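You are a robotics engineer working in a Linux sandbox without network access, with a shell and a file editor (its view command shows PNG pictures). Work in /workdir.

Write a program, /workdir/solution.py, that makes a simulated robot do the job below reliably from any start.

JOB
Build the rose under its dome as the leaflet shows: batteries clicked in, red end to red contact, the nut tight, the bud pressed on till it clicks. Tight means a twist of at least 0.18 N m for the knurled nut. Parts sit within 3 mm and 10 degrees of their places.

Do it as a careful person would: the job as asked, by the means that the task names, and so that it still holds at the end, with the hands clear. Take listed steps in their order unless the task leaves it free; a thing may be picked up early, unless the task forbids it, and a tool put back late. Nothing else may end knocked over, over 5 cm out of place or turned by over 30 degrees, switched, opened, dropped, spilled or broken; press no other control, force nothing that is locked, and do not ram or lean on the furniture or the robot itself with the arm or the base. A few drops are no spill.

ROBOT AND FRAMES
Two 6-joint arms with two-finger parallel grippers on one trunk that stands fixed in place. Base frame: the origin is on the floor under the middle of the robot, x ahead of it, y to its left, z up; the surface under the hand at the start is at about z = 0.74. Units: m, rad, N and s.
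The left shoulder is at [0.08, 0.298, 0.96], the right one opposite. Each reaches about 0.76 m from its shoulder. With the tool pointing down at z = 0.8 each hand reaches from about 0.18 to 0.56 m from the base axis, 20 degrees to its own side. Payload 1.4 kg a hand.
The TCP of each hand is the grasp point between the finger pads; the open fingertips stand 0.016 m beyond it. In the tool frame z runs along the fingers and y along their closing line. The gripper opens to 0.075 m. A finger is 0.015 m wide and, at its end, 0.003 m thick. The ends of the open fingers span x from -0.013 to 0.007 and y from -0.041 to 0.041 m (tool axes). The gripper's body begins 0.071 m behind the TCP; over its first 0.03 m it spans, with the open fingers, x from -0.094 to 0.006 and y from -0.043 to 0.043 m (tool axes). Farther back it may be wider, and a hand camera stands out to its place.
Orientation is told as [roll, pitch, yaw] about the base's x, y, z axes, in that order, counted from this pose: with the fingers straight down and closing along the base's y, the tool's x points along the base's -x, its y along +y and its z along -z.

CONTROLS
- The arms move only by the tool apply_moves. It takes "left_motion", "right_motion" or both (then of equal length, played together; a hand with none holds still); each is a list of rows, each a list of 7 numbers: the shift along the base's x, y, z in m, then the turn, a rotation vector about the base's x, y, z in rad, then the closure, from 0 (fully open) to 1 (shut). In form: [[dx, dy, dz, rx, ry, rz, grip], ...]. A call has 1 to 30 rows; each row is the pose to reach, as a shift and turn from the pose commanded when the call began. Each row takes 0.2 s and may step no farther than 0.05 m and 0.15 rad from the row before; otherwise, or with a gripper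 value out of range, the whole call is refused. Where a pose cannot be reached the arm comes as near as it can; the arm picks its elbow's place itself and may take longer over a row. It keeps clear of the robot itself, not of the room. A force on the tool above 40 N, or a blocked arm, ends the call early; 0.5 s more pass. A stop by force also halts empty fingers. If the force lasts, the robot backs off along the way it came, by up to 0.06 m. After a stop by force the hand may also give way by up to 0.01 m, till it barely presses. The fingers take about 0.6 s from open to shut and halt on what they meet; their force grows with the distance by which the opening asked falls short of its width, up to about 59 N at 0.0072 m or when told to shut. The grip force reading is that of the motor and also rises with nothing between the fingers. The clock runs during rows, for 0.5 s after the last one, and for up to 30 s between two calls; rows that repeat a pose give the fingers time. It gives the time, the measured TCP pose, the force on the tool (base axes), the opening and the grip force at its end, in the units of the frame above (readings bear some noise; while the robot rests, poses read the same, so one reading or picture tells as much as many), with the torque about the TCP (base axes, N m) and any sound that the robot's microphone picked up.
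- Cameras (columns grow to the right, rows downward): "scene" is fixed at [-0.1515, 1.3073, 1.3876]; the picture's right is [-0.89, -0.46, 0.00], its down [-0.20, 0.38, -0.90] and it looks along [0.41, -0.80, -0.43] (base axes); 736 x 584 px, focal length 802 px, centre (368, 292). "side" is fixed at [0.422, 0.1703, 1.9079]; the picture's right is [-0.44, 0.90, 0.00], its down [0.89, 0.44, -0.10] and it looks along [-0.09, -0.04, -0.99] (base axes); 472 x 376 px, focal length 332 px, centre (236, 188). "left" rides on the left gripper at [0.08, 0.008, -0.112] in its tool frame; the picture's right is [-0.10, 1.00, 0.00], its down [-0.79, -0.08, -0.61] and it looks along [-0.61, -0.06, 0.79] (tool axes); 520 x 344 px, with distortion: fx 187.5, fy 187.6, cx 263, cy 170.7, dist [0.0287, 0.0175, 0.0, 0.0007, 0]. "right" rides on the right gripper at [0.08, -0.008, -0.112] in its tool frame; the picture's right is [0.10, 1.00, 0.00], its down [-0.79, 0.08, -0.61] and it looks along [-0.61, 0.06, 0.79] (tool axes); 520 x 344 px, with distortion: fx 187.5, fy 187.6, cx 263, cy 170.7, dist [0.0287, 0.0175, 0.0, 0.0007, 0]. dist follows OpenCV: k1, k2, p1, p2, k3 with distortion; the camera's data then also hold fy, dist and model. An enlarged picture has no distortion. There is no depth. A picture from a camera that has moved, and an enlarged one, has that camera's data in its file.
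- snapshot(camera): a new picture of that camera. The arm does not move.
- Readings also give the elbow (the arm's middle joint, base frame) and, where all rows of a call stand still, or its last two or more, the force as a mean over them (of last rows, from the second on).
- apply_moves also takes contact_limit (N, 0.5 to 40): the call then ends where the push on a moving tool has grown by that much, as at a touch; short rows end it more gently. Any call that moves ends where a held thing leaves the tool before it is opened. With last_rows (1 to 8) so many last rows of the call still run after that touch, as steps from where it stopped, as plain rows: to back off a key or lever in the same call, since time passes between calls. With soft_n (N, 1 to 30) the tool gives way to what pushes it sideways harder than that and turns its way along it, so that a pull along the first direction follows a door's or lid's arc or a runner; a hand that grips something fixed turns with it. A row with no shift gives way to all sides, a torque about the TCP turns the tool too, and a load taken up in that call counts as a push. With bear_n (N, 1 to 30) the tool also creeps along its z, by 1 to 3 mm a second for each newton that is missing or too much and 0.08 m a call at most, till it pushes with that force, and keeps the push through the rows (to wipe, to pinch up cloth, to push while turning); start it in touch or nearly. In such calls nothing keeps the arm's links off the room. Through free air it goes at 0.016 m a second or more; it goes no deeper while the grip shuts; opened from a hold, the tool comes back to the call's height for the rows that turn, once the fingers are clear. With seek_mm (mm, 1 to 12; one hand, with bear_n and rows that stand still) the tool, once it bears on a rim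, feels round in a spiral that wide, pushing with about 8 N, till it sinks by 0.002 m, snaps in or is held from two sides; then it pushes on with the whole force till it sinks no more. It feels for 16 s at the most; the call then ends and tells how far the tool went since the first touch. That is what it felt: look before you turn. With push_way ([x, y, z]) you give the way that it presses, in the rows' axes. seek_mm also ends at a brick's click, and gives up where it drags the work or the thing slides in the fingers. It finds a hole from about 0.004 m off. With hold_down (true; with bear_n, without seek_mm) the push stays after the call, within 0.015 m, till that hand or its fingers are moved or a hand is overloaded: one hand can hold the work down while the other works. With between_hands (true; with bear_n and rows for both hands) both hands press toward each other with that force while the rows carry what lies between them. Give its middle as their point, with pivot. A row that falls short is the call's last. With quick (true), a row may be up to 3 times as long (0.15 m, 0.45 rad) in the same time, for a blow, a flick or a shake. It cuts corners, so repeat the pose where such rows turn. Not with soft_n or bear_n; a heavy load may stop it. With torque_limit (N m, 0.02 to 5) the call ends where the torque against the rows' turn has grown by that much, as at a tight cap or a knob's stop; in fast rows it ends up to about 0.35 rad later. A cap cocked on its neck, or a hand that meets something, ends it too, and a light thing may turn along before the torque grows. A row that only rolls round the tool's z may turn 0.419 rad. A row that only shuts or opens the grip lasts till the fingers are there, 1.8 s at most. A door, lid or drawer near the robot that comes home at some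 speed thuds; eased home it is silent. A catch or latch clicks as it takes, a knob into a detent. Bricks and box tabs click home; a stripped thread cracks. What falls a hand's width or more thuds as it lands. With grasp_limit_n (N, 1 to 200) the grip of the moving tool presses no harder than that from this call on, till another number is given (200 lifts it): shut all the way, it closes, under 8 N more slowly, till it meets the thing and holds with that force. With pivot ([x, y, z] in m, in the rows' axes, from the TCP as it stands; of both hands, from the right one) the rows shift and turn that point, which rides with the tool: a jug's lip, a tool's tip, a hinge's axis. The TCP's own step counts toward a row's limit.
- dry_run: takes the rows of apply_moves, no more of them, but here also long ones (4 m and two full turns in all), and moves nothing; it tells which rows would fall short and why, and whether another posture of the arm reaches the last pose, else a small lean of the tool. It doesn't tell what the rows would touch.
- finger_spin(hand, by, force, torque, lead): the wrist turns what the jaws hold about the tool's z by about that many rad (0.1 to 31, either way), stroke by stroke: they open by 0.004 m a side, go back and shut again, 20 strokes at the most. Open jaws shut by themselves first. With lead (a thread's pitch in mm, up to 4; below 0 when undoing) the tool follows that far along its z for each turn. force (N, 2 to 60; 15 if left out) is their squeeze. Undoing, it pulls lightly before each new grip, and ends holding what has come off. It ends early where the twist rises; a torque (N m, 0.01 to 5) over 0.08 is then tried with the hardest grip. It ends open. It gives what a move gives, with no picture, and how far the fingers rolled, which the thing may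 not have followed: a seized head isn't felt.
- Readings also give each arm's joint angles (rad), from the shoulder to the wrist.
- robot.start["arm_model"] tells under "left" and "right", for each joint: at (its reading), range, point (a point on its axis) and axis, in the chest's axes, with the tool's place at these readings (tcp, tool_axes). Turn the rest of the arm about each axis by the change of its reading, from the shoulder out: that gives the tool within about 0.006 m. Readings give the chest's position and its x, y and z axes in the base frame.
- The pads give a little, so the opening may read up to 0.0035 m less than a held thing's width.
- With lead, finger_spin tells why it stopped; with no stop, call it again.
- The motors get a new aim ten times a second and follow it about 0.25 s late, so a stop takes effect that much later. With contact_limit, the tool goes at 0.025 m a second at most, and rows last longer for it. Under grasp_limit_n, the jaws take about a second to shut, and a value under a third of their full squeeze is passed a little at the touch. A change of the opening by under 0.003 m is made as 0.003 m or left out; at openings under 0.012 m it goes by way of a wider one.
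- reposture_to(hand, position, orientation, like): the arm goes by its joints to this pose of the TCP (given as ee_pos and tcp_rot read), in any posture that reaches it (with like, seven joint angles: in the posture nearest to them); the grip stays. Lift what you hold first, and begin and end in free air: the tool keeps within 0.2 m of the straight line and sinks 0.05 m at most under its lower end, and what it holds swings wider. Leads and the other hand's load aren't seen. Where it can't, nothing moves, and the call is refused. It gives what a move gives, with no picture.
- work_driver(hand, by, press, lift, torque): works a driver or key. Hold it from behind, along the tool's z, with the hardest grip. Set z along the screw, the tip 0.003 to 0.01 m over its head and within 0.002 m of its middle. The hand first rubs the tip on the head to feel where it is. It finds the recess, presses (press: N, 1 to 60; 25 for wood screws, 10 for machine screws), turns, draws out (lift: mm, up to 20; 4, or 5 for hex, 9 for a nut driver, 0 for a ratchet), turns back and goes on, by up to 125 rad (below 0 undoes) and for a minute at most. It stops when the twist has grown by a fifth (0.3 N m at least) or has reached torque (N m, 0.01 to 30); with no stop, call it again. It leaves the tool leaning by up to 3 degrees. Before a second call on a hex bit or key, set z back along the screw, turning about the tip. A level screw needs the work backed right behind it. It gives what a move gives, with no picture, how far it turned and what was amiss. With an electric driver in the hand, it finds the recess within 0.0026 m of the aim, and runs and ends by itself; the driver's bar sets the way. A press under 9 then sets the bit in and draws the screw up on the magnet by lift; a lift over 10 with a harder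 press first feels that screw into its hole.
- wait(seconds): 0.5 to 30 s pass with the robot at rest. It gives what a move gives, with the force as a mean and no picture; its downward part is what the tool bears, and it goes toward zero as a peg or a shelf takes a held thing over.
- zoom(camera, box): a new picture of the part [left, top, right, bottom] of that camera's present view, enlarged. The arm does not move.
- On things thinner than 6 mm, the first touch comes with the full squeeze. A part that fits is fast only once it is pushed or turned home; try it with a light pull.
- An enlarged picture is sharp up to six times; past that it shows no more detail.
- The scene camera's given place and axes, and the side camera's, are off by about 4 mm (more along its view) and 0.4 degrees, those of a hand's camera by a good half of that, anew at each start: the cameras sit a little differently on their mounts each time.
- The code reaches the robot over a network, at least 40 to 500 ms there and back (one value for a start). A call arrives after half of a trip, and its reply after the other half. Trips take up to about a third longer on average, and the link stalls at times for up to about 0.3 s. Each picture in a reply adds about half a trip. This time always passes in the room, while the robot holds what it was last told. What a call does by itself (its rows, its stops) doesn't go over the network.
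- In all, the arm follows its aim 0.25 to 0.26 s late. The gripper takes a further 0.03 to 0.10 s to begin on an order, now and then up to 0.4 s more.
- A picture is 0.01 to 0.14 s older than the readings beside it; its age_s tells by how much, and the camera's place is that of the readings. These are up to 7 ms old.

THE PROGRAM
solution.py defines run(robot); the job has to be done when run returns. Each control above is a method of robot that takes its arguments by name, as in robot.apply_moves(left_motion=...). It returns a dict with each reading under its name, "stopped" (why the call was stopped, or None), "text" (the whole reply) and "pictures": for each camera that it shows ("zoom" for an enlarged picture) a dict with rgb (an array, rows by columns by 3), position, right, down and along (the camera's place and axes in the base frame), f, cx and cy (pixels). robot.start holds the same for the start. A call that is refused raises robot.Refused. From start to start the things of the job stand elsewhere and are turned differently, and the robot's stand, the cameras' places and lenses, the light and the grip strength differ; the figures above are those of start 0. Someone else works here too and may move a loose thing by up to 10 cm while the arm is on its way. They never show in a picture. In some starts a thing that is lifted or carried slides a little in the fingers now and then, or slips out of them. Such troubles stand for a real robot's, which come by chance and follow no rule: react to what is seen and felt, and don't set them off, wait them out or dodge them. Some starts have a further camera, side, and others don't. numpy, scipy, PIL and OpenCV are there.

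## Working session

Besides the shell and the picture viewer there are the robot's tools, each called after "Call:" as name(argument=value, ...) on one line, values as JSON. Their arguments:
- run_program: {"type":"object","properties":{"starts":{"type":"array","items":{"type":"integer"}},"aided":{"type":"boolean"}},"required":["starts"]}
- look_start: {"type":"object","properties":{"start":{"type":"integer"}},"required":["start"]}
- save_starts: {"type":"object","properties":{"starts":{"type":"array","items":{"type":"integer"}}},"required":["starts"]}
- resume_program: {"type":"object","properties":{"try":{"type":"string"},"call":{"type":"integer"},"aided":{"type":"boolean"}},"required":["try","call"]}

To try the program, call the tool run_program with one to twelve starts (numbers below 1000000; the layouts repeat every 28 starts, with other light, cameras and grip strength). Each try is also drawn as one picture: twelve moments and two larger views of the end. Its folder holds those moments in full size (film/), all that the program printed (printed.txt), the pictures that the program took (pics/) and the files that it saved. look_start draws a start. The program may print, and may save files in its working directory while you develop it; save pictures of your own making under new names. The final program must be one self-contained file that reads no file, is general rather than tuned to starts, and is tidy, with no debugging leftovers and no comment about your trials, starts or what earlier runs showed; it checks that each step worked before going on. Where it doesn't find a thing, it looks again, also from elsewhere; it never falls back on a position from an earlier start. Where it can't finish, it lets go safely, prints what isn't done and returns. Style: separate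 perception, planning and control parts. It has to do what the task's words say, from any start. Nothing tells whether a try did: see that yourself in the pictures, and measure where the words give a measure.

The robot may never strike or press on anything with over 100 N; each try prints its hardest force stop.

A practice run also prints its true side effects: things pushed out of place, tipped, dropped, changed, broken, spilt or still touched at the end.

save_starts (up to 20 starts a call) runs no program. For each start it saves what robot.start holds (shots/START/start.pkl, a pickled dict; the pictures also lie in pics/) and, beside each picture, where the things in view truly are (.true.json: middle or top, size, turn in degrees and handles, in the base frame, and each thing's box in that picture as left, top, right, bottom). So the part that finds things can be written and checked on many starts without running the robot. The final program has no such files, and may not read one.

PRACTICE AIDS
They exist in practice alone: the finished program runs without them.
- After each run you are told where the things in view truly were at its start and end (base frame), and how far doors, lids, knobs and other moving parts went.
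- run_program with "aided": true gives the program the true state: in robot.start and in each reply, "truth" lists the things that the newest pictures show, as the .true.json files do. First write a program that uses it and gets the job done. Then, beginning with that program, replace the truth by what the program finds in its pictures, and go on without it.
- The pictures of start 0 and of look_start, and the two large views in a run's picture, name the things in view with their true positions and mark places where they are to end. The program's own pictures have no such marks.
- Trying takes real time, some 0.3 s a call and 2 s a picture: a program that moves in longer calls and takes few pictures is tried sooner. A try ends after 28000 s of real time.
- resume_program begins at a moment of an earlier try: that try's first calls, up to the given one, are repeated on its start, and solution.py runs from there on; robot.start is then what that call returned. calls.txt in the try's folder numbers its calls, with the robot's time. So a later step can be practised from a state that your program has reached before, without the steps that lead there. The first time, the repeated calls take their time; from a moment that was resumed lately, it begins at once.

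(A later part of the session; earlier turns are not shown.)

```bash
cd /workdir; sed -n 1,380p src/planner.py
```

```text
from functools import lru_cache
import cv2
import numpy as np
from scipy.spatial.transform import Rotation
from geometry import *
from kinematics import *
from shapes import *
from collision import *
from grasps import *
from bench import *

# ----------------------------------------------------------------------------
# Choosing hands and grasps: straight to the seat, by way of the other hand, or by way of the table.
# ----------------------------------------------------------------------------
PARKED = np.array([-0.4, -0.55, 1.6, 1.3, np.pi / 2, 0])
LIFT = 0.035
SCANT = 0.03
HANDOVER_COST, STAGING_COST, MISFIT_COST = 2.5, 4.0, 2.0
POOR_SNATCH, POOR_DRAG = 1.8, 1.1
POSES_AT_ONCE = 10000
OTHER = {"left": "right", "right": "left"}
MEETINGS = np.array([pose(place, matrix) for place in [(0.36, 0, 0.88), (0.42, 0.1, 0.88), (0.42, -0.1, 0.88), (0.4, 0, 0.97)]
                     for matrix in Rotation.random(1200, 0).as_matrix()])

ATTITUDES = np.array([pose(matrix=matrix) for matrix in Rotation.random(120000, 1).as_matrix() if matrix[2, 2] < -0.2])


def strain(model, tools, slack=0.06):
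    """How awkward each tool pose is for the arm; endless if it leaves the joints less than this slack.

    The arm is unsure at full stretch, and with its wrist over its foot.
    """
    if tools.size > 16 * POSES_AT_ONCE:
        halves = np.array_split(tools.reshape(-1, 4, 4), 2)
        return np.concatenate([strain(model, half, slack) for half in halves]).reshape(tools.shape[:-2])
    joints = model.solve(tools)
    cost = 5 * (np.clip(0.4 - model.chain.room(joints), 0, None) ** 2).sum(-1) + 0.7 * (1 + tools[..., 2, 2])
    cost += 60 * np.clip(model.sure_elbow - joints[..., 2], 0, None) ** 2
    cost += 250 * np.clip(0.14 - np.linalg.norm(model.chain.wrist(tools)[..., :2], axis=-1), 0, None) ** 2
    return np.where(model.slack(joints) > slack, cost, np.inf)


def alike(poses, other, distance, angle):
    """Which of these poses lie within this distance and angle of another."""
    return ((np.linalg.norm(poses[..., :3, 3] - other[:3, 3], axis=-1) < distance)
            & ((poses[..., :3, :3] * other[:3, :3]).sum((-1, -2)) > 1 + 2 * np.cos(angle)))


def lean_of(tools):
    """How far the fingers point away from straight down."""
    return np.arccos(np.clip(-tools[..., 2, 2], -1, 1))


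def cheapest(entries):
    """The best result among (lower bound, function) entries; each function gives something with a cost, or None."""
    best = None
    for bound, settle in sorted(entries, key=lambda entry: entry[0]):
        if bound >= (best.cost - 0.03 if best else np.inf):
            break
        result = settle()
        if result and (best is None or result.cost < best.cost):
            best = result
    return best


def lowest(bounds, settle, most):
    """As cheapest, for an array of bounds and a function of their index."""
    order = np.argsort(bounds, axis=None)[:most]
    return cheapest((bounds.flat[flat], lambda flat=flat: settle(*np.unravel_index(flat, bounds.shape))) for flat in order)


class Move:
    """A hand's pose at a part, with the opening on the way in or out, and the height at which it lets go.

    If it has a shift, the hand drags the part by that.
    """

    shift = None

    def __init__(self, hand, grasp, part, opening, cost, release=0.0):
        self.hand, self.grasp, self.part, self.opening, self.cost, self.release = hand, grasp, part, opening, cost, release

    @property
    def tool(self):
        return self.part @ self.grasp.pose

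    def dearer(self, extra):
        return Move(self.hand, self.grasp, self.part, self.opening, self.cost + extra, self.release)


class Choices:
    """The costs of these grasps on a part at any of these poses; bounds are by reach alone.

    The more slack is asked of the joints, the more room is asked round the hand.
    """

    def __init__(self, model, obstacles, parts, grasps, slack):
        self.model, self.obstacles, self.parts, self.grasps, self.slack = model, obstacles, parts, grasps, slack
        self.margin = 1.2 * MM if slack > SCANT else 0.0
        self.known = {}

    def reach(self, *ways):
        return np.max([strain(self.model, tools, self.slack) for tools in ways], 0)

    def tightness(self, tools, width):
        """The cost of the least clearance at these poses."""
        balls = arm_balls(self.model, self.model.solve(np.array(tools)), width)
        room = table_room(balls).min() + 0.5 * MM
        for posture in balls:
            if not room > self.margin:
                return np.inf
            room = min(room, self.obstacles.room(posture, 4 * MM))
        return 0.2 * (4 - room / MM) if room > self.margin else np.inf

    def best(self, index):
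        if index not in self.known:
            self.known[index] = cheapest(
                (bounds.min(), lambda rank=rank, bounds=bounds: lowest(bounds, lambda turn: self.settle(index, turn, rank), 6))
                for rank, bounds in enumerate(self.bounds[index].reshape(len(self.parts), -1).T))
        return self.known[index]

    @property
    def least(self):
        return self.bounds.reshape(len(self.grasps), -1).min(1)


def tips_over_table(tools, widths):
    """Whether the fingers and the palm stay over the table, for tool poses by grasp."""
    corners = np.vstack([finger_rings(0)[[0, 2, -1]].reshape(-1, 3) * MM, [(0.093, 0.013, -0.1), (0.007, 0.02, -0.062)]])
    heights = (tools[..., 2, [0, 2]] @ corners[:, [0, 2]].T - abs(tools[..., 2, 1:2]) * (corners[:, 1] + widths[:, None, None] / 2))
    return heights.min(-1) + tools[..., 2, 3] > TABLE_HEIGHT + 0.9 * MM


class Picks(Choices):
    def __init__(self, model, obstacles, parts, grasps, slack):
        super().__init__(model, obstacles, parts, grasps, slack)
        tools = parts @ np.array([grasp.pose for grasp in grasps])[:, None]
        self.bounds = self.reach(tools, backed(tools, STANDOFF), shifted(tools, LIFT * UP / 2))
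        self.bounds += np.array([grasp.cost + 1.5 * (grasp.passes and grasp.kind not in (BUD, STEM)) for grasp in grasps])[:, None]
        self.bounds[~tips_over_table(tools, np.array([grasp.openings[-1] for grasp in grasps]))] = np.inf

    def settle(self, index, turn, _):
        grasp, moves = self.grasps[index], []
        tool = self.parts[turn] @ grasp.pose
        shut = self.tightness([tool, shifted(tool, LIFT * UP / 2)], grasp.width + 2 * MM)
        for rank, opening in enumerate(grasp.openings if shut < np.inf else ()):
            if grasp.fits(opening):
                cost = max(shut, self.tightness([backed(tool, back) for back in (0, 0.015, STANDOFF)], opening)) + 0.25 * rank
                moves.append(Move(self.model.hand, grasp, self.parts[turn], opening, self.bounds[index, turn] + cost))
                if cost <= shut + 0.25 * (rank + 1):
                    break
        return min((move for move in moves if move.cost < np.inf), key=lambda move: move.cost, default=None)


class Places(Choices):
    """The part comes straight down from the entry height and is let go at one of the release heights, each dearer by early."""

    def __init__(self, model, obstacles, parts, grasps, slack, entry, releases, early=0.3):
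        super().__init__(model, obstacles, parts, grasps, slack)
        self.entry, self.releases = entry, releases
        tools = parts @ np.array([grasp.settled for grasp in grasps])[:, None]
        top = self.reach(shifted(tools, entry * UP)) / 2
        lowered = [shifted(tools, release * UP) for release in releases]
        self.bounds = np.stack([np.maximum(top, self.reach(low, backed(low, 0.03))) + early * rank
                                for rank, low in enumerate(lowered)], -1)
        self.bounds[~tips_over_table(tools, np.array([grasp.width for grasp in grasps])) & (releases[-1] < 5 * MM)] = np.inf

    def settle(self, index, turn, rank):
        grasp, release = self.grasps[index], self.releases[rank]
        tool = shifted(self.parts[turn] @ grasp.settled, release * UP)
        way, opening = [backed(tool, back) for back in (0, 0.012, 0.03)], grasp.width + 7 * MM
        cost = self.tightness(way, opening)
        if cost > 0.1:
            opening = grasp.width + 3 * MM
            cost = self.tightness(way, opening) + 0.1
        if cost < np.inf:
            cost = max(cost, self.tightness([shifted(tool, share * (self.entry - release) * UP) for share in (0.1, 0.4, 1)],
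                                            grasp.width))
        cost += self.bounds[index, turn, rank]
        return Move(self.model.hand, grasp, self.parts[turn], opening, cost, release) if cost < np.inf else None


@lru_cache(64)
def hand_surface(width):
    return Obstacles([hand_balls(width)[:, :3]])


class Planner:
    """Plans for one part and one step, on the bench as it is now."""

    def __init__(self, models, bench, thing, step):
        self.models, self.bench, self.thing, self.kind, self.step = models, bench, thing, thing.kind, step
        self.shapes = [other.shape for other in bench.things if other is not thing]
        self.obstacles = {hand: Obstacles.of(self.shapes, arm_balls(models[OTHER[hand]], PARKED, 0.04, fine=False)[:, :3])
                          for hand in HANDS}
        self.grasps = grasps_of(self.kind)
        self.seats = bench.of(BASE)[0].pose @ step.seat @ self.kind.turns
        self.places = {hand: self.seating(hand, self.grasps, 0.1) for hand in HANDS}
        self.handovers = {}

    def seating(self, hand, grasps, slack):
        """The choices of seating the part; those with the hand leaning as it did in a misfit are dearer.

        So is taking a leaf far down by its blade, as it may bind on the stem.
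        """
        step = self.step
        places = Places(self.models[hand], self.obstacles[hand], self.seats, grasps, slack, step.entry, step.releases,
                        1.2 if step.clicks else 0.3)
        places.bounds[[not grasp.places for grasp in grasps]] = np.inf
        places.bounds[[grasp.kind is LEAF and grasp.passes for grasp in grasps], :, :2] += 1
        leans = lean_of(self.seats @ np.array([grasp.settled for grasp in grasps])[:, None])
        for failed_hand, failed in self.thing.misfits:
            places.bounds[(abs(leans - lean_of(failed)) < 15 * DEG) & (failed_hand == hand)] += MISFIT_COST
        return places

    def seat(self, hand, held):
        """How this hand puts the part that it holds in its seat, or None; the part leans a little if the arm falls short."""
        places = self.seating(hand, [held], SCANT)
        if places.least[0] == np.inf:
            leant = [Grasp(self.kind, turn(axis, way * 3 * DEG) @ held.settled, held.width, places=held.places)
                     for axis in np.eye(3) for way in (1, -1)]
            places = self.seating(hand, leant, SCANT)
        return lowest(places.least, places.best, 6)

    def outdone(self, move):
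        """Whether, after a misfit, it is better to take the part another way than to seat it by this move."""
        ways = [(self.handover, HANDOVER_COST), (self.stage, 1.0)] if self.thing.misfits else []
        return any((other := way(move.hand, move.grasp)) and other.cost + extra < move.cost for way, extra in ways)

    def meeting(self, giver, held, taken):
        """The part's pose at which the two hands can both hold it."""
        taker = OTHER[giver]
        giving, taking = MEETINGS @ held.settled, MEETINGS @ taken.pose
        bounds = strain(self.models[giver], giving) + strain(self.models[taker], taking)
        bounds += (strain(self.models[giver], backed(giving, 0.03)) + strain(self.models[taker], backed(taking, STANDOFF))) / 9

        def settle(index):
            ways = (giver, giving[index], 0.03), (taker, taking[index], STANDOFF)
            balls = {hand: arm_balls(self.models[hand], self.models[hand].solve(np.array([tool, backed(tool, back)])), 0.02,
                                     fine=False) for hand, tool, back in ways}
            rooms = [*(self.obstacles[hand].room(balls[hand]) for hand in HANDS), *map(table_room, balls.values()),
                     Obstacles([balls[giver][0, :, :3]]).room(balls[taker][1:])]
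            clear = np.concatenate(rooms).min() > 0.02
            return Move(taker, taken, MEETINGS[index], taken.openings[0], bounds[index] / 2) if clear else None

        return lowest(bounds, settle, 40)

    def taking(self, giver, held, bounds, sequel, most):
        """The best grasp by which the other hand takes the part over; the sequel gives what it then does."""

        def settle(index):
            taken = self.grasps[index]
            between_hands = inverse(held.settled) @ taken.pose
            coming = moved(np.array([backed(between_hands, back) for back in (0, 0.02)]), hand_balls(round(taken.openings[0], 3)))
            room = hand_surface(round(held.width + 4 * MM, 3)).room(coming, 0.02).min()
            after = room > 6 * MM and taken.fits(taken.openings[0]) and sequel(index)
            meeting = after and self.meeting(giver, held, taken)
            return meeting and meeting.dearer(after.cost + taken.cost + 30 * (0.02 - room))

        return lowest(bounds + [grasp.cost + 0.4 for grasp in self.grasps], settle, most)

    def handover(self, giver, held):
        """How the other hand takes the part over so that it can seat it, or None."""
        places, key = self.places[OTHER[giver]], (giver, held.settled.tobytes())
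        if key not in self.handovers:
            bounds = np.where([grasp.passes or held.passes for grasp in self.grasps], places.least, np.inf)
            self.handovers[key] = self.taking(giver, held, bounds, places.best, 60)
        return self.handovers[key]

    def turn_over(self, giver, held):
        """As handover, by any grasp, or by one from which the part can be handed back for seating."""
        places = self.places[OTHER[giver]]
        return (self.taking(giver, held, places.least, places.best, 600)
                or self.taking(giver, held, np.where([grasp.passes or held.passes for grasp in self.grasps], 4.0, np.inf),
                               lambda index: self.handover(OTHER[giver], self.grasps[index]), 20))

    def onward(self, hand):
        """For each grasp, a lower bound of what it costs to seat the part straight away, and by the other hand."""
        passing = self.places[OTHER[hand]].least[[grasp.passes for grasp in self.grasps]].min(initial=np.inf)
        return self.places[hand].least, np.array([np.inf if grasp.passes else HANDOVER_COST + 1 + passing
                                                  for grasp in self.grasps])

    def picks(self, hand, parts, grasps):
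        """The choices of picking the part up; those like one that has failed are dearer."""
        picks = Picks(self.models[hand], self.obstacles[hand], parts, grasps, 0.05)
        for failed in self.thing.failures:
            picks.bounds += 0.8 * alike(parts @ np.array([grasp.pose for grasp in grasps])[:, None], failed, 0.01, 0.4)
        return picks

    def pick(self, part, staging=True):
        """The best way to pick the part up from this pose, with all that follows counted in, or None."""
        entries = []
        for hand in HANDS:
            picks = self.picks(hand, part @ self.kind.turns, self.grasps)
            direct, passed = self.onward(hand)
            ways = [(direct, lambda index, hand=hand: self.places[hand].best(index), 0),
                    (passed, lambda index, hand=hand: self.handover(hand, self.grasps[index]), HANDOVER_COST)]
            if staging:
                extra = STAGING_COST * (1 + len(self.thing.stages)) + 2 * HANDOVER_COST * (self.kind is PETAL)
                ways.append((self.put_down_bounds(hand) + extra, None, extra))
            for bounds, sequel, extra in ways:
                def settle(index, picks=picks, sequel=sequel, extra=extra, bounds=bounds):
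                    move = picks.best(index)
                    if move and not sequel:
                        return move.dearer(bounds[index])
                    after = move and sequel(index)
                    return after and move.dearer(after.cost + extra)

                totals = picks.least + bounds
                entries += [(totals[index], lambda index=index, settle=settle: settle(index))
                            for index in np.argsort(totals)[:120] if totals[index] < np.inf]
        return cheapest(entries)

    def attitudes(self, hand, part, most):
        """Some orientations in which the fingertips get to the part's near side; first those that leave the palm room."""
        model, middle = self.models[hand], apply(part, self.kind.mesh.middle)
        tools = pose(middle + 0.016 * unit((model.chain.foot - middle) * (1, 1, 0)) + 3 * MM * UP) @ ATTITUDES @ pose(-TIP)
        tools = tools[strain(model, tools, 0.05) < np.inf]
        tools = tools[apply(tools, PALM.points)[..., 2].min(-1) > TABLE_HEIGHT + 5 * MM][:4 * most]
        cramped = self.obstacles[hand].room(moved(tools, padded(PALM, 20 * MM, 0)), 0.02) < 0.014
        return tools[np.argsort(cramped, kind="stable")[:most], :3, :3]

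    def snatch(self, part):
        """The best makeshift way to pick the part up from this pose, or None."""
        moves = []
        for hand in HANDS:
            grasps = snatches(self.kind, part, self.attitudes(hand, part, 700))
            if grasps:
                picks = self.picks(hand, part[None], grasps)
                moves.append(lowest(picks.least, picks.best, 400))
        return min(filter(None, moves), key=lambda move: move.cost, default=None)

    def slides(self, part):
        """The shifts by which the part can slide over the table, each with how much nearer and roomier it then lies."""
        points, found = moved(part, padded(self.kind.mesh, 3 * MM, 0))[:, None], []
        middle, obstacles = apply(part, self.kind.mesh.middle), self.obstacles[HANDS[0]]

        def ease(shift):
            stretch = min(np.linalg.norm((middle + shift - model.chain.foot)[:2]) for model in self.models.values())
            return 1.5 * obstacles.room(points + np.r_[shift, 0], 0.03).min() - max(stretch, 0.6)

        allowed, before = (obstacles.room(points, 2 * MM) < 2 * MM).sum() + 1, ease(0 * UP)
        for angle in np.arange(16) * np.pi / 8:
            for step in range(1, 13):
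                shift = 5 * MM * step * np.array([np.cos(angle), np.sin(angle), 0])
                if ((obstacles.room(points + np.r_[shift, 0], 2 * MM) < 2 * MM).sum() > allowed
                        or cv2.pointPolygonTest(self.bench.corners, (middle + shift)[:2], True) < 0.04):
                    break
                found += [(ease(shift) - before, shift)] if step % 4 == 0 else []
        return sorted(found, key=lambda entry: 0.3 * np.linalg.norm(entry[1]) - entry[0])

    def hold_down(self, part, holds, shift):
        """The best hold for dragging the part by this shift, or None."""
        moves, parts = [], np.array([shifted(part, share * shift) for share in (0, 0.3, 0.6, 1)])
        for hand in filter(holds.get, HANDS):
            ways = self.picks(hand, parts, holds[hand])

            def settle(index):
                tools = parts @ ways.grasps[index].pose
                move = Move(hand, ways.grasps[index], part, 0.0, ways.bounds[index].max())
                move.cost, move.shift = move.cost + ways.tightness([*tools, backed(tools[0], STANDOFF)], 0.0), shift
                return move if move.cost < np.inf else None

            moves.append(lowest(ways.bounds.max(1), settle, 250))
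        return min(filter(None, moves), key=lambda move: move.cost, default=None)

    def drag(self, part):
        """How a hand drags a flat part toward where it is easier to pick up, or None; a poor hold lasts only a short way."""
        if self.kind not in (PETAL, LEAF) or apply(part, self.kind.mesh.points)[:, 2].min() > TABLE_HEIGHT + 6 * MM:
            return None
        holds = {hand: holds_down(self.kind, part, self.attitudes(hand, part, 700)) for hand in HANDS}
        gains = {move: gain for gain, shift in self.slides(part)[:30] if (move := self.hold_down(part, holds, shift))}
        return next((move for move in sorted(gains, key=lambda move: move.cost * np.linalg.norm(move.shift) - 0.8 * gains[move])
                     if gains[move] > 5 * MM or self.pick(shifted(part, move.shift))), None)

    def make_do(self, part):
        """A good makeshift pinch or else a good drag, or None; a part may shoot out of a poor one."""
        moves = ((way(part), most) for way, most in ((self.snatch, POOR_SNATCH), (self.drag, POOR_DRAG)))
        return next((move for move, most in moves if move and move.cost < most), None)
```

```bash
cd /workdir; cat src/job.py; cat dev/far.py; cat runs/055_start567/printed.txt
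```

```text
import collections
import numpy as np
from geometry import *
from kinematics import *
from shapes import *
from calibration import *
from control import *
from cameras import *
from leaflet import *
from planner import *
from survey import *
from sight import *
from skills import *
from fitter import *
from screwing import *
from scout import *

# ----------------------------------------------------------------------------
# The leaflet's steps in turn, each checked and tried again if need be.
# ----------------------------------------------------------------------------
TRIES, MOST_SECONDS = 20, 3600
PLUMB = 2 * MM


class Job:
    def __init__(self, robot):
        calibration = Calibration()
        self.rig, self.models = Rig(robot, calibration.arms), calibration.arms
        cameras = Cameras(self.rig, calibration)
        self.bench = first_look(self.rig, cameras)
        self.sight = Sight(self.rig, cameras, self.bench)
        self.hands = Hands(self.rig, self.sight, self.bench)
        self.scout = Scout(self.hands)
        self.fitted, self.done, self.strays = {}, set(), []

    def planner(self, thing, step):
        return Planner(self.models, self.bench, thing, step)

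    def on_base(self, thing):
        return np.linalg.norm((thing.middle - self.bench.of(BASE)[0].middle)[:2]) < 0.07

    def fell_home(self, step, thing):
        """Whether a part that was lost over the base is seen in or just off its seat; it is then booked as it lies."""
        if thing.kind is not step.kind or step.name in self.fitted or not self.bench.of(BASE) or not self.on_base(thing):
            return False
        base, lost = self.bench.of(BASE)[0], thing.pose
        seats, views = step.seat @ thing.kind.turns, self.scout.views_of_base()
        thing.place = seats[turn_angles(base.pose @ seats, lost).argmin()]
        thing.put_on(self.bench.of(step.target)[0], base.pose @ thing.place)
        self.fitted[step.name] = thing
        look, seated = self.inspect(step, views)
        seen = look.agreement(thing) > LIKELY
        if not seated:
            self.unfit(step.name, thing.holder.pose @ look.links[thing].pose if seen else lost)
        if seen:
            self.bench.things.append(thing)
        return seen

    def take_stock(self, step):
        """Finds again whatever has been moved or lost, the largest first, and what is needed for a step."""
        self.strays += [thing for thing in self.scout.moved_things() if thing not in self.strays]
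        self.strays.sort(key=lambda thing: thing.kind.mesh.radius)
        while self.strays:
            thing = self.strays.pop()
            if thing in self.bench.things and thing.holder is None:
                self.scout.search(thing.kind, thing, lambda: self.fell_home(step, thing))
        for needed in (BASE, step.kind):
            if self.bench.lacks(needed) and not self.scout.search(needed):
                raise Trouble(f"the {needed.name} is not to be found")

    def hems_in(self, other, thing, step):
        """Whether a part could be picked up if another one beside it were gone."""
        if other is thing or np.linalg.norm(other.middle - thing.middle) > other.kind.mesh.radius + 0.17:
            return False
        planner = Planner(self.models, self.bench.without(other), thing, step)
        return bool(planner.pick(thing.pose) or planner.make_do(thing.pose))

    def make_room(self, things, step):
        """The planner of a part that hems in one of these, and its move; or None."""
        for kind, later in {later.kind: later for later in self.steps_left()}.items():
            for other in self.bench.loose(kind):
                if any(self.hems_in(other, thing, step) for thing in things):
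                    planner = self.planner(other, later)
                    if move := planner.pick(other.pose):
                        return planner, move
        return None

    def plan_pick(self, step):
        """The planner of the handiest part for a step, and its move. One that lies amiss on the base comes first.

        Proper grasps go before good makeshifts, those before making room, and that before poor ones;
        a way that has failed twice goes last.
        """
        things = self.bench.loose(step.kind)
        planners = [self.planner(thing, step) for thing in list(filter(self.on_base, things)) or things]
        ways = [Planner.pick, Planner.make_do, Planner.drag, Planner.snatch]
        for rank in range(len(ways)):
            plans = [(planner, move) for planner in planners
                     if (move := ways[(rank + len(planner.thing.failures) // 2) % len(ways)](planner, planner.thing.pose))]
            if plans:
                return min(plans, key=lambda plan: plan[1].cost + len(plan[0].thing.failures))
            if rank == 1 and (plan := self.make_room(things, step)):
                return plan
        raise Missing(things[0], "cannot be picked up")

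    def pick_up(self, step):
        for _ in range(6):
            planner, move = self.plan_pick(step)
            thing, spin = planner.thing, inverse(planner.thing.pose) @ move.part
            note("PLAN", step.name, move.hand, "%.1f" % move.cost, lean_of(move.tool) / DEG + 1, "w", move.grasp.width, "makeshift" * (move.grasp not in planner.grasps), move.shift)  # dev
            thing.failures += (move.tool,)
            look = self.hands.approach(thing, move)
            confirmed = planner.confirm(move, thing.pose @ spin)
            if confirmed and move.shift is None:
                return self.hands.pick(thing, confirmed, look, max(LIFT, step.entry * self.on_base(thing)))
            if confirmed:
                self.hands.drag(thing, confirmed, look, move.shift)
        raise Trouble(f"there is no room for the fingers at the {step.kind.name}")

    def fetch(self, step):
        """Gets a part into a hand that can seat it; gives the part and that hand's move."""
        for _ in range(7):
            if not any(map(self.hands.load, HANDS)):
                self.pick_up(step)
            thing = next(filter(None, map(self.hands.load, HANDS)))
            planner, hand, held = self.planner(thing, step), thing.holder.hand, self.hands.held(thing)
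            firm = thing.kind in (PETAL, LEAF) or self.hands.grasp in planner.grasps
            if thing.kind is not step.kind:
                self.put_away(step)
            elif (move := planner.seat(hand, held)) and not planner.outdone(move):
                note("seat", "%.1f" % move.cost, np.arccos(-move.tool[2, 2]) / DEG + 1, move.release)  # dev
                return thing, move
            elif firm and (move := planner.handover(hand, held)):
                self.hands.hand_over(thing, move)
            elif move := planner.stage(hand, held):
                note("stage", move.part[:3, 3])  # dev
                self.hands.set_down(thing, move)
                if len(thing.stages) > 1 and (meant := planner.seat(hand, self.hands.grasp)):
                    thing.misfits += ((hand, meant.tool),)
            elif move := planner.turn_over(hand, held):
                note("turn over")  # dev
                self.hands.hand_over(thing, move)
            else:
                self.put_away(step)
        raise Trouble(f"no hand can seat the {step.name}")

    def inspect(self, step, views):
        """Looks for a part in and above its seat; gives the look, and whether it has the part in the seat.

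        A click counts for more than a part's seeming a little off.
        """
        thing = self.fitted[step.name]
        seat = inverse(thing.holder.place) @ thing.place
        higher = [shifted(seat, height * UP) for height in np.arange(6 * MM, step.mouth + 6 * MM, 6 * MM)]
        doubts = {**neighbour_doubts(self.bench, thing.holder, thing.middle), thing: loose(thing.kind, 2.5 * MM, 4 * DEG)}
        look = self.sight.locate(views, thing, doubts, higher)
        found = look.links[thing].pose
        miss = apply(found, thing.kind.mesh.middle) - apply(seat, thing.kind.mesh.middle)
        note("raw", miss)  # dev
        miss[2] -= np.clip(miss[2], 0, 0 if thing.clicked else step.leeway)
        slack = 3 if thing.clicked else 1
        near = np.linalg.norm(miss[:2]) < slack * step.tolerance and abs(miss[2]) < slack * 3.5 * MM
        lean = turn_angles(found, seat) if thing.kind.symmetry in (1, 4) else np.arccos(min(1, found[:3, 2] @ seat[:3, 2]))
        note("CHECK", look, thing, thing.holder, miss, "%.0f" % (lean / DEG))  # dev
        return look, look.agreement(thing) > LIKELY and near and lean < slack * 10 * DEG

    def unfit(self, name, transform):
        """Counts a part as loose again."""
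        thing = self.fitted.pop(name)
        thing.put_on(None, transform)
        thing.clicked = False
        self.done.discard(name)
        return thing

    def audit(self, views):
        """Strikes off the parts that these views show to be gone from their seats."""
        for name, thing in reversed(list(self.fitted.items())):
            look = self.sight.examine(views, built_doubts(thing))
            share, count = look.fit.agreement(look.links[thing])
            note("audit", name, "%.2f" % share, count)  # dev
            if share < 0.25 and count > 150 and not any(other.holder is thing for other in self.fitted.values()):
                self.strays.append(self.unfit(name, thing.pose))

    def check(self, step, hand):
        """Makes sure that a part that was let go is in its seat; one that is seen nowhere else is taken to be."""
        thing = self.fitted[step.name]
        marks, points = marks_on(thing), box(thing.middle, thing.kind.mesh.radius + 0.01)
        look, seated = self.inspect(step, self.sight.pictures(hand, marks, points, 2))
        if not seated:
            views = self.scout.views_round(marks, box(thing.middle, thing.kind.mesh.radius + 0.03), 2)
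            look, seated = self.inspect(step, views)
        if seated:
            look.adopt()
        elif look.misplaced(thing):
            raise Missing(self.bench.of(BASE)[0])
        elif look.agreement(thing) > LIKELY:
            self.unfit(step.name, thing.holder.pose @ look.links[thing].pose)
        else:
            self.audit(views)
            if step.name in self.fitted and self.scout.lies_elsewhere(thing):
                self.bench.things.remove(self.unfit(step.name, thing.pose))
        if step.name not in self.fitted:
            raise Trouble("it is not in its seat")

    def recover(self, step):
        """Gets the hands clear after trouble, and finds out whether they still hold anything."""
        for hand in HANDS:
            thing, arm = self.hands.load(hand), self.rig.arms[hand]
            gripping = arm.closure == 1 and arm.width > EMPTY
            if gripping and not thing:
                self.rig.open_to(hand, arm.width + 12 * MM)
            if gripping or thing:
                self.hands.rise(hand, 0.04)
            self.rig.regain(hand)
            if thing and not self.hands.check_hold(thing):
                self.put_away(step)
                raise Missing(thing)

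    def put_away(self, step):
        for thing in filter(None, map(self.hands.load, HANDS)):
            move = self.planner(thing, step).put_away(thing.holder.hand, self.hands.held(thing), thing.pose)
            if move:
                self.hands.set_down(thing, move)

    def click_in(self, step):
        thing = self.fitted[step.name]
        move = self.planner(thing, step).press()
        if not move:
            raise Trouble("no hand can press it home")
        note("poke", move.hand, "%.1f" % move.cost, np.arccos(-move.tool[2, 2]) / DEG + 1)  # dev
        press_home(self.hands, thing, move)
        self.check(step, move.hand)
        if not thing.clicked:
            raise Trouble("it does not click")

    def lean(self):
        """How far the bud stands off the base's axis, from pictures that hold the whole rose."""
        base, bud = self.bench.of(BASE)[0], self.bench.of(BUD)[0]
        marks = np.vstack([marks_on(base), marks_on(bud)])
        views = self.scout.views_round(marks, np.vstack([marks, box(bud.middle, 0.05)]), 1)
        rose = [thing for thing in self.fitted.values() if thing.kind is not BATTERY]
        for thing in rose:
            thing.local = inverse(thing.holder.place) @ thing.place
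        look = self.sight.anchor(views, {base: STANDING, **dict.fromkeys(rose, SEATED)})
        if look.agreement(*rose) > LIKELY:
            look.adopt()
        note("lean", look, base, bud, bud.middle - base.middle)  # dev
        return (bud.middle - base.middle) * (1, 1, 0)

    def straighten(self, step):
        """Sets the flower upright if pressing has left the stem leaning in its hole."""
        bud = self.fitted[step.name]
        for _ in range(2):
            lean = self.lean()
            if np.linalg.norm(lean) < PLUMB or not (move := self.planner(bud, step).press()):
                return
            carry_aside(self.hands, bud, move, -lean)

    def carry_out(self, step):
        hand = HANDS[0]
        if step.name not in self.fitted:
            thing, move = self.fetch(step)
            hand = move.hand
            (Covering if step.kind is DOME else Insertion)(self.hands, thing, step, self.bench.of(step.target)[0], move).run()
            self.fitted[step.name] = thing
            self.hands.let_go(hand, thing, move.opening)
        self.check(step, hand)
        if step.kind is NUT and not Screwing(self.hands, self.fitted[step.name], self.bench.of(BASE)[0]).run():
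            self.unfit(step.name, self.fitted[step.name].pose @ pose(2 * NUT.mesh.middle) @ at(pitch=180))
            raise Trouble("it finds no thread, so it is taken to lie upside down")
        if step.clicks and not self.fitted[step.name].clicked:
            self.click_in(step)
        self.done.add(step.name)
        self.rig.clicked = False
        if step.kind is BUD:
            self.straighten(step)

    def steps_left(self):
        return [step for step in STEPS if step.name not in self.done]

    def next_step(self):
        steps = self.steps_left()
        alike = [step for step in steps if step.kind is steps[0].kind]
        begun = [step for step in alike if step.name in self.fitted]
        if begun:
            return begun[0]
        if steps[0].kind in IN_ANY_ORDER and self.bench.of(BASE):
            return hardest_first(self.models, self.bench, alike)[0]
        return steps[0]

    def stand_down(self, step):
        """Sets down what is held and takes the hands clear."""
        for action in (lambda: self.put_away(step), *[lambda hand=hand: self.hands.park(hand) for hand in HANDS]):
            try:
                action()
            except Exception as trouble:
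                print(trouble)

    def run(self):
        failures, step, troubled = collections.Counter(), None, False
        while self.steps_left() and max(failures.values(), default=0) < TRIES and self.rig.time < MOST_SECONDS:
            try:
                if troubled:
                    self.recover(step)
                step = self.next_step()
                self.take_stock(step)
                self.carry_out(step)
                troubled = False
                checkpoint(self, step)  # dev
            except Exception as trouble:
                print(f"{step.name}: {trouble}")
                isinstance(trouble, Trouble) or print(__import__("traceback").format_exc())  # dev
                note("TROUBLE", str(trouble))  # dev
                self.strays += [trouble.thing] if isinstance(trouble, Missing) else []
                failures[step.name] += 1
                troubled = True
        self.stand_down(step)
        left = [step.name for step in self.steps_left()]
        print("Not done: " + ", ".join(left) if left else "The rose stands under its dome.")


def checkpoint(job, step):  # dev
    pass  # dev


def run(robot):
    try:
        job = Job(robot)
    except Exception as trouble:
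        print(f"Nothing is done, as the bench could not be surveyed: {trouble}")
    else:
        job.run()
import sys; sys.path.insert(0,'/workdir/dev')
from devjob import *
def run(robot):
    J=begin(robot); step=[s for s in STEPS if s.name=='front petal'][0]
    reach=lambda t:min(np.linalg.norm((t.middle-m.chain.foot)[:2]) for m in J.models.values())
    plain=J.bench.loose
    J.bench.loose=lambda kind:[t for t in plain(kind) if kind is not PETAL or reach(t)>.6 and not t.stages and t.middle[0]>.62]
    tries=0; troubled=False
    while tries<14 and any(reach(t)>.69 or t.failures or tries for t in J.bench.loose(PETAL)):
        try:
            if troubled: J.recover(step)
            J.take_stock(step)
            if not any(map(J.hands.load,HANDS)): J.pick_up(step)
            held=next(filter(None,map(J.hands.load,HANDS))); print('got',held.kind.name,held.middle.round(3),'t=%.0f'%J.rig.time); J.put_away(step); troubled=False
        except Trouble as e:
            print(e); note('TROUBLE',str(e)); J.strays+=[e.thing] if isinstance(e,Missing) else []; troubled=True
        tries+=1
    print('left far:',[t.middle.round(3) for t in J.bench.loose(PETAL)])
right petal: the petal is not where it was
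back petal: the fingers missed the petal
back petal: the petal is not where it was
back petal: the petal cannot be picked up
back petal: the petal cannot be picked up
back petal: the petal cannot be picked up
back petal: the petal cannot be picked up
back petal: the petal cannot be picked up
back petal: the petal cannot be picked up
back petal: the petal cannot be picked up
back petal: the petal cannot be picked up
back petal: the petal cannot be picked up
back petal: the petal cannot be picked up
back petal: the petal cannot be picked up
back petal: the petal cannot be picked up
back petal: the petal cannot be picked up
back petal: the petal cannot be picked up
back petal: the petal cannot be picked up
back petal: the petal cannot be picked up
back petal: the petal cannot be picked up
back petal: the petal cannot be picked up
Not done: back petal, large ring, small ring, bud, dome
```

```bash
cd /workdir; ls runs/055_start567; wc -l runs/055_start567/calls.txt; tail -90 runs/055_start567/calls.txt | cut -c1-220; cat src/grasps.py | sed -n 120,212p
```

```text
calls.txt
film
film.png
pics
printed.txt
solution.py
931 runs/055_start567/calls.txt
842 1135.2 s snapshot
843 1138.1 s apply_moves
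844 1138.1 s zoom
845 1141.5 s apply_moves
846 1141.6 s zoom
847 1143.9 s apply_moves
848 1144.0 s zoom
849 1147.0 s apply_moves
850 1150.1 s apply_moves
851 1150.2 s zoom
852 1150.4 s zoom
853 1150.7 s zoom
854 1153.7 s apply_moves
855 1153.8 s zoom
856 1153.9 s zoom
857 1154.5 s snapshot
858 1157.4 s apply_moves
859 1157.4 s zoom
860 1160.8 s apply_moves
861 1160.8 s zoom
862 1163.2 s apply_moves
863 1163.2 s zoom
864 1166.2 s apply_moves
865 1169.4 s apply_moves
866 1169.4 s zoom
867 1169.7 s zoom
868 1169.9 s zoom
869 1173.0 s apply_moves
870 1173.0 s zoom
871 1173.1 s zoom
872 1173.8 s snapshot
873 1176.6 s apply_moves
874 1176.7 s zoom
875 1180.1 s apply_moves
876 1180.2 s zoom
877 1182.5 s apply_moves
878 1182.5 s zoom
879 1185.5 s apply_moves
880 1188.7 s apply_moves
881 1188.8 s zoom
882 1189.0 s zoom
883 1189.3 s zoom
884 1192.3 s apply_moves
885 1192.4 s zoom
886 1192.5 s zoom
887 1193.4 s snapshot
888 1196.3 s apply_moves
889 1196.3 s zoom
890 1199.7 s apply_moves
891 1199.8 s zoom
892 1202.2 s apply_moves
893 1202.2 s zoom
894 1205.2 s apply_moves
895 1208.4 s apply_moves
896 1208.5 s zoom
897 1208.7 s zoom
898 1209.0 s zoom
899 1212.1 s apply_moves
900 1212.1 s zoom
901 1212.2 s zoom
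902 1213.3 s snapshot
903 1216.3 s apply_moves
904 1216.3 s zoom
905 1219.7 s apply_moves
906 1219.8 s zoom
907 1222.2 s apply_moves
908 1222.2 s zoom
909 1225.3 s apply_moves
910 1228.6 s apply_moves
911 1228.7 s zoom
912 1228.9 s zoom
913 1229.2 s zoom
914 1232.2 s apply_moves
915 1232.2 s zoom
916 1232.3 s zoom
917 1233.1 s snapshot
918 1235.9 s apply_moves
919 1236.0 s zoom
920 1239.3 s apply_moves
921 1239.4 s zoom
922 1241.7 s apply_moves
923 1241.8 s zoom
924 1244.8 s apply_moves
925 1248.1 s apply_moves
926 1248.1 s zoom
927 1248.3 s zoom
928 1248.6 s zoom
929 1251.6 s apply_moves
930 1251.7 s zoom
931 1251.8 s zoom
    return [Grasp(BUD, at(z=31, pitch=tilt) @ at(roll=roll) @ pinch((0, 0, 0), Y_AXIS, -UP, depth), (11 + depth) * MM,
                  10 - 0.3 * depth, gaps=(6, 4), places=False)
            for depth in (6, 4.5, 3) for tilt in range(-45, 46, 15) for roll in (-8, 0, 8)]


def presses(kind):
    """Holds for pressing a part home, counted from its top: the bud is pinched, else the shut fingertips are set on it."""
    if kind is BUD:
        return across_axis(kind, 17, [(-8.3, 3), (-7.3, 3)], range(-75, 76, 5))
    return [Grasp(kind, at(pitch=tilt) @ pinch((0, 0, 0), Y_AXIS, -UP, 0) @ at(np.clip(tilt / 8, -4, 4)), 0.0)
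            for tilt in range(-70, 71, 10)]


@lru_cache
def grasps_of(kind):
    every, upper = range(-180, 180, 15), range(-120, 121, 12)
    sideways = [tilt * side for tilt in range(30, 151, 12) for side in (1, -1)]
    return {
        BATTERY: lambda: across_axis(kind, 14, [(0, 4.5), (0, 3.2), (0, 2)], sideways),
        COVER: lambda: across_axis(kind, 32, [(10.5, 5), (12, 5), (14, 5)], range(-60, 61, 10)),
        NUT: lambda: across_axis(kind, 31, [(6.5, 5), (8, 5), (9.5, 5), (10, 4)], every, (0, 90)),
        STEM: lambda: (across_axis(kind, 6, [(70, 9), (90, 8), (70, 3)], upper, passes=True)
                       + across_axis(kind, 6, [(70, 9), (70, 3), (70, 1.5), (45, 1.5), (70, 0), (45, 0)], sideways)),
        LEAF: lambda: blade_pinches() + across_axis(kind, 14, [(7, 4.5), (10, 4.5), (12.5, 4)], every,
                                                    [yaw + side for yaw in range(-45, 46, 15) for side in (0, 180)]),
        CALYX: lambda: across_axis(kind, 39, [(14, 6), (17, 5)], every, range(0, 90, 15)),
        PETAL: lambda: tab_pinches() + edge_pinches() + wall_pinches(),
        LARGE_RING: lambda: across_axis(kind, 53, [(33, 5.5), (34.5, 4)], upper, gaps=(7, 4.5)),
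        SMALL_RING: lambda: across_axis(kind, 36, [(29.5, 4)], upper, gaps=(7, 4.5)),
        BUD: lambda: (across_axis(kind, 17, [(25.5, 4), (26.5, 4)], upper, passes=True) + cone_pinches()
                      + across_axis(kind, 15.5, [(10, 4), (8, 4), (7, 2.5)], sideways, places=False)),
        DOME: lambda: across_axis(kind, 23.6, [(175, 9)], range(-90, 91, 10), gaps=(10, 7)),
    }[kind]()


# ----------------------------------------------------------------------------
# Makeshift holds on a part that lies badly, for the attitudes that the arm can take there.
# ----------------------------------------------------------------------------
CELL = 1.25 * MM
DISCS = [cv2.getStructuringElement(cv2.MORPH_ELLIPSE, (size, size)) for size in (5, 7, 9)]
PAD = np.uint8(on_pad(*np.meshgrid(np.arange(-21, 5) * CELL, np.arange(-18, 1) * CELL)))


def tips_drop(matrix, width):
    """How far the lowest corner of the fingers' ends lies under the point between them."""
    return 5.3 * MM * abs(matrix[2, 0]) + (width / 2 + 2.4 * MM) * abs(matrix[2, 1])


def snatches(kind, part, matrices):
    """Pinches at the places where the width between the fingers changes least with an error in their place."""
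    middle, grasps = apply(part, kind.mesh.middle), []
    points = apply(part, kind.mesh.scatter(max(1.1 * MM, kind.mesh.radius / 35))[0]) - middle
    half = int(kind.mesh.radius / CELL) + 10
    across, along = np.meshgrid(*[np.arange(-half, half + 1) * CELL] * 2)
    for matrix in matrices:
        local = points @ matrix
        cells = tuple(np.round(local[:, [2, 0]].T / CELL).astype(int) + half)
        sides = np.full((2, *across.shape), -1, np.float32)
        for side, way in zip(sides, (1, -1)):
            np.maximum.at(side, cells, np.float32(way * local[:, 1]))
            side[:] = cv2.dilate(side, PAD, anchor=(21, 18))
        width, tips = sides.sum(0), np.stack([across, (sides[0] - sides[1]) / 2, along], -1)
        near_loss, *far_losses = (np.minimum(width - cv2.erode(width, disc), 6 * MM) for disc in DISCS)
        cost = (0.4 * near_loss + 0.15 * sum(far_losses)) / MM + 12 * np.hypot(across, along)
        lowest_corner = tips @ matrix[2] - tips_drop(matrix, width + 6 * MM)
        cost[(width < 0) | (width > 0.062) | (near_loss > 1.6 * MM) | (lowest_corner < points[:, 2].min() + 1.2 * MM)] = np.inf
        for _ in range(4):
            cell = np.unravel_index(cost.argmin(), cost.shape)
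            pinched = local[on_pad(*(local - tips[cell] - (0, 0, CELL / 2))[:, [0, 2]].T)]
            if cost[cell] == np.inf or not len(pinched):
                break
            touches = [pinched[way * pinched[:, 1] > (way * pinched[:, 1]).max() - 0.5 * MM].mean(0) for way in (1, -1)]
            slant = (np.linalg.norm((touches[0] - touches[1])[[0, 2]]) - 2 * MM) / (width[cell] + 4 * MM)
            if slant < 0.55:
                tool = pose(middle + matrix @ (tips[cell] - TIP), matrix)
                grasps.append(Grasp(kind, inverse(part) @ tool, max(float(width[cell]), 2 * MM),
                                    cost[cell] + 5 * max(0, slant) ** 2, places=False))
            cost[np.hypot(across - across[cell], along - along[cell]) < 7 * MM] = np.inf
    return grasps


def holds_down(kind, part, matrices):
    """The shut fingertips set on the open places of a flat part."""
    points, faces = kind.mesh.scatter(4 * MM)
    points, grasps = apply(part, points[kind.mesh.normals[faces] @ part[2, :3] > 0]), []
    outline = cv2.convexHull(np.float32(points[:, :2]))
    depths = np.array([cv2.pointPolygonTest(outline, np.float32(point[:2]), True) for point in points])
    spots = np.flatnonzero(depths > 7 * MM)
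    for matrix, spot in itertools.islice(zip(itertools.cycle(matrices), itertools.cycle(spots)), 1000):
        tool = inverse(part) @ pose(points[spot] + (tips_drop(matrix, 0) + MM) * UP - matrix @ TIP, matrix)
        if own_surface(kind).room(moved(shifted(tool, 3 * MM * part[2, :3]), hand_balls(0.0))) > 0.5 * MM:
            grasps.append(Grasp(kind, tool, 0.0, 100 * (depths.max() - depths[spot]), gaps=(0,)))
    return grasps
```

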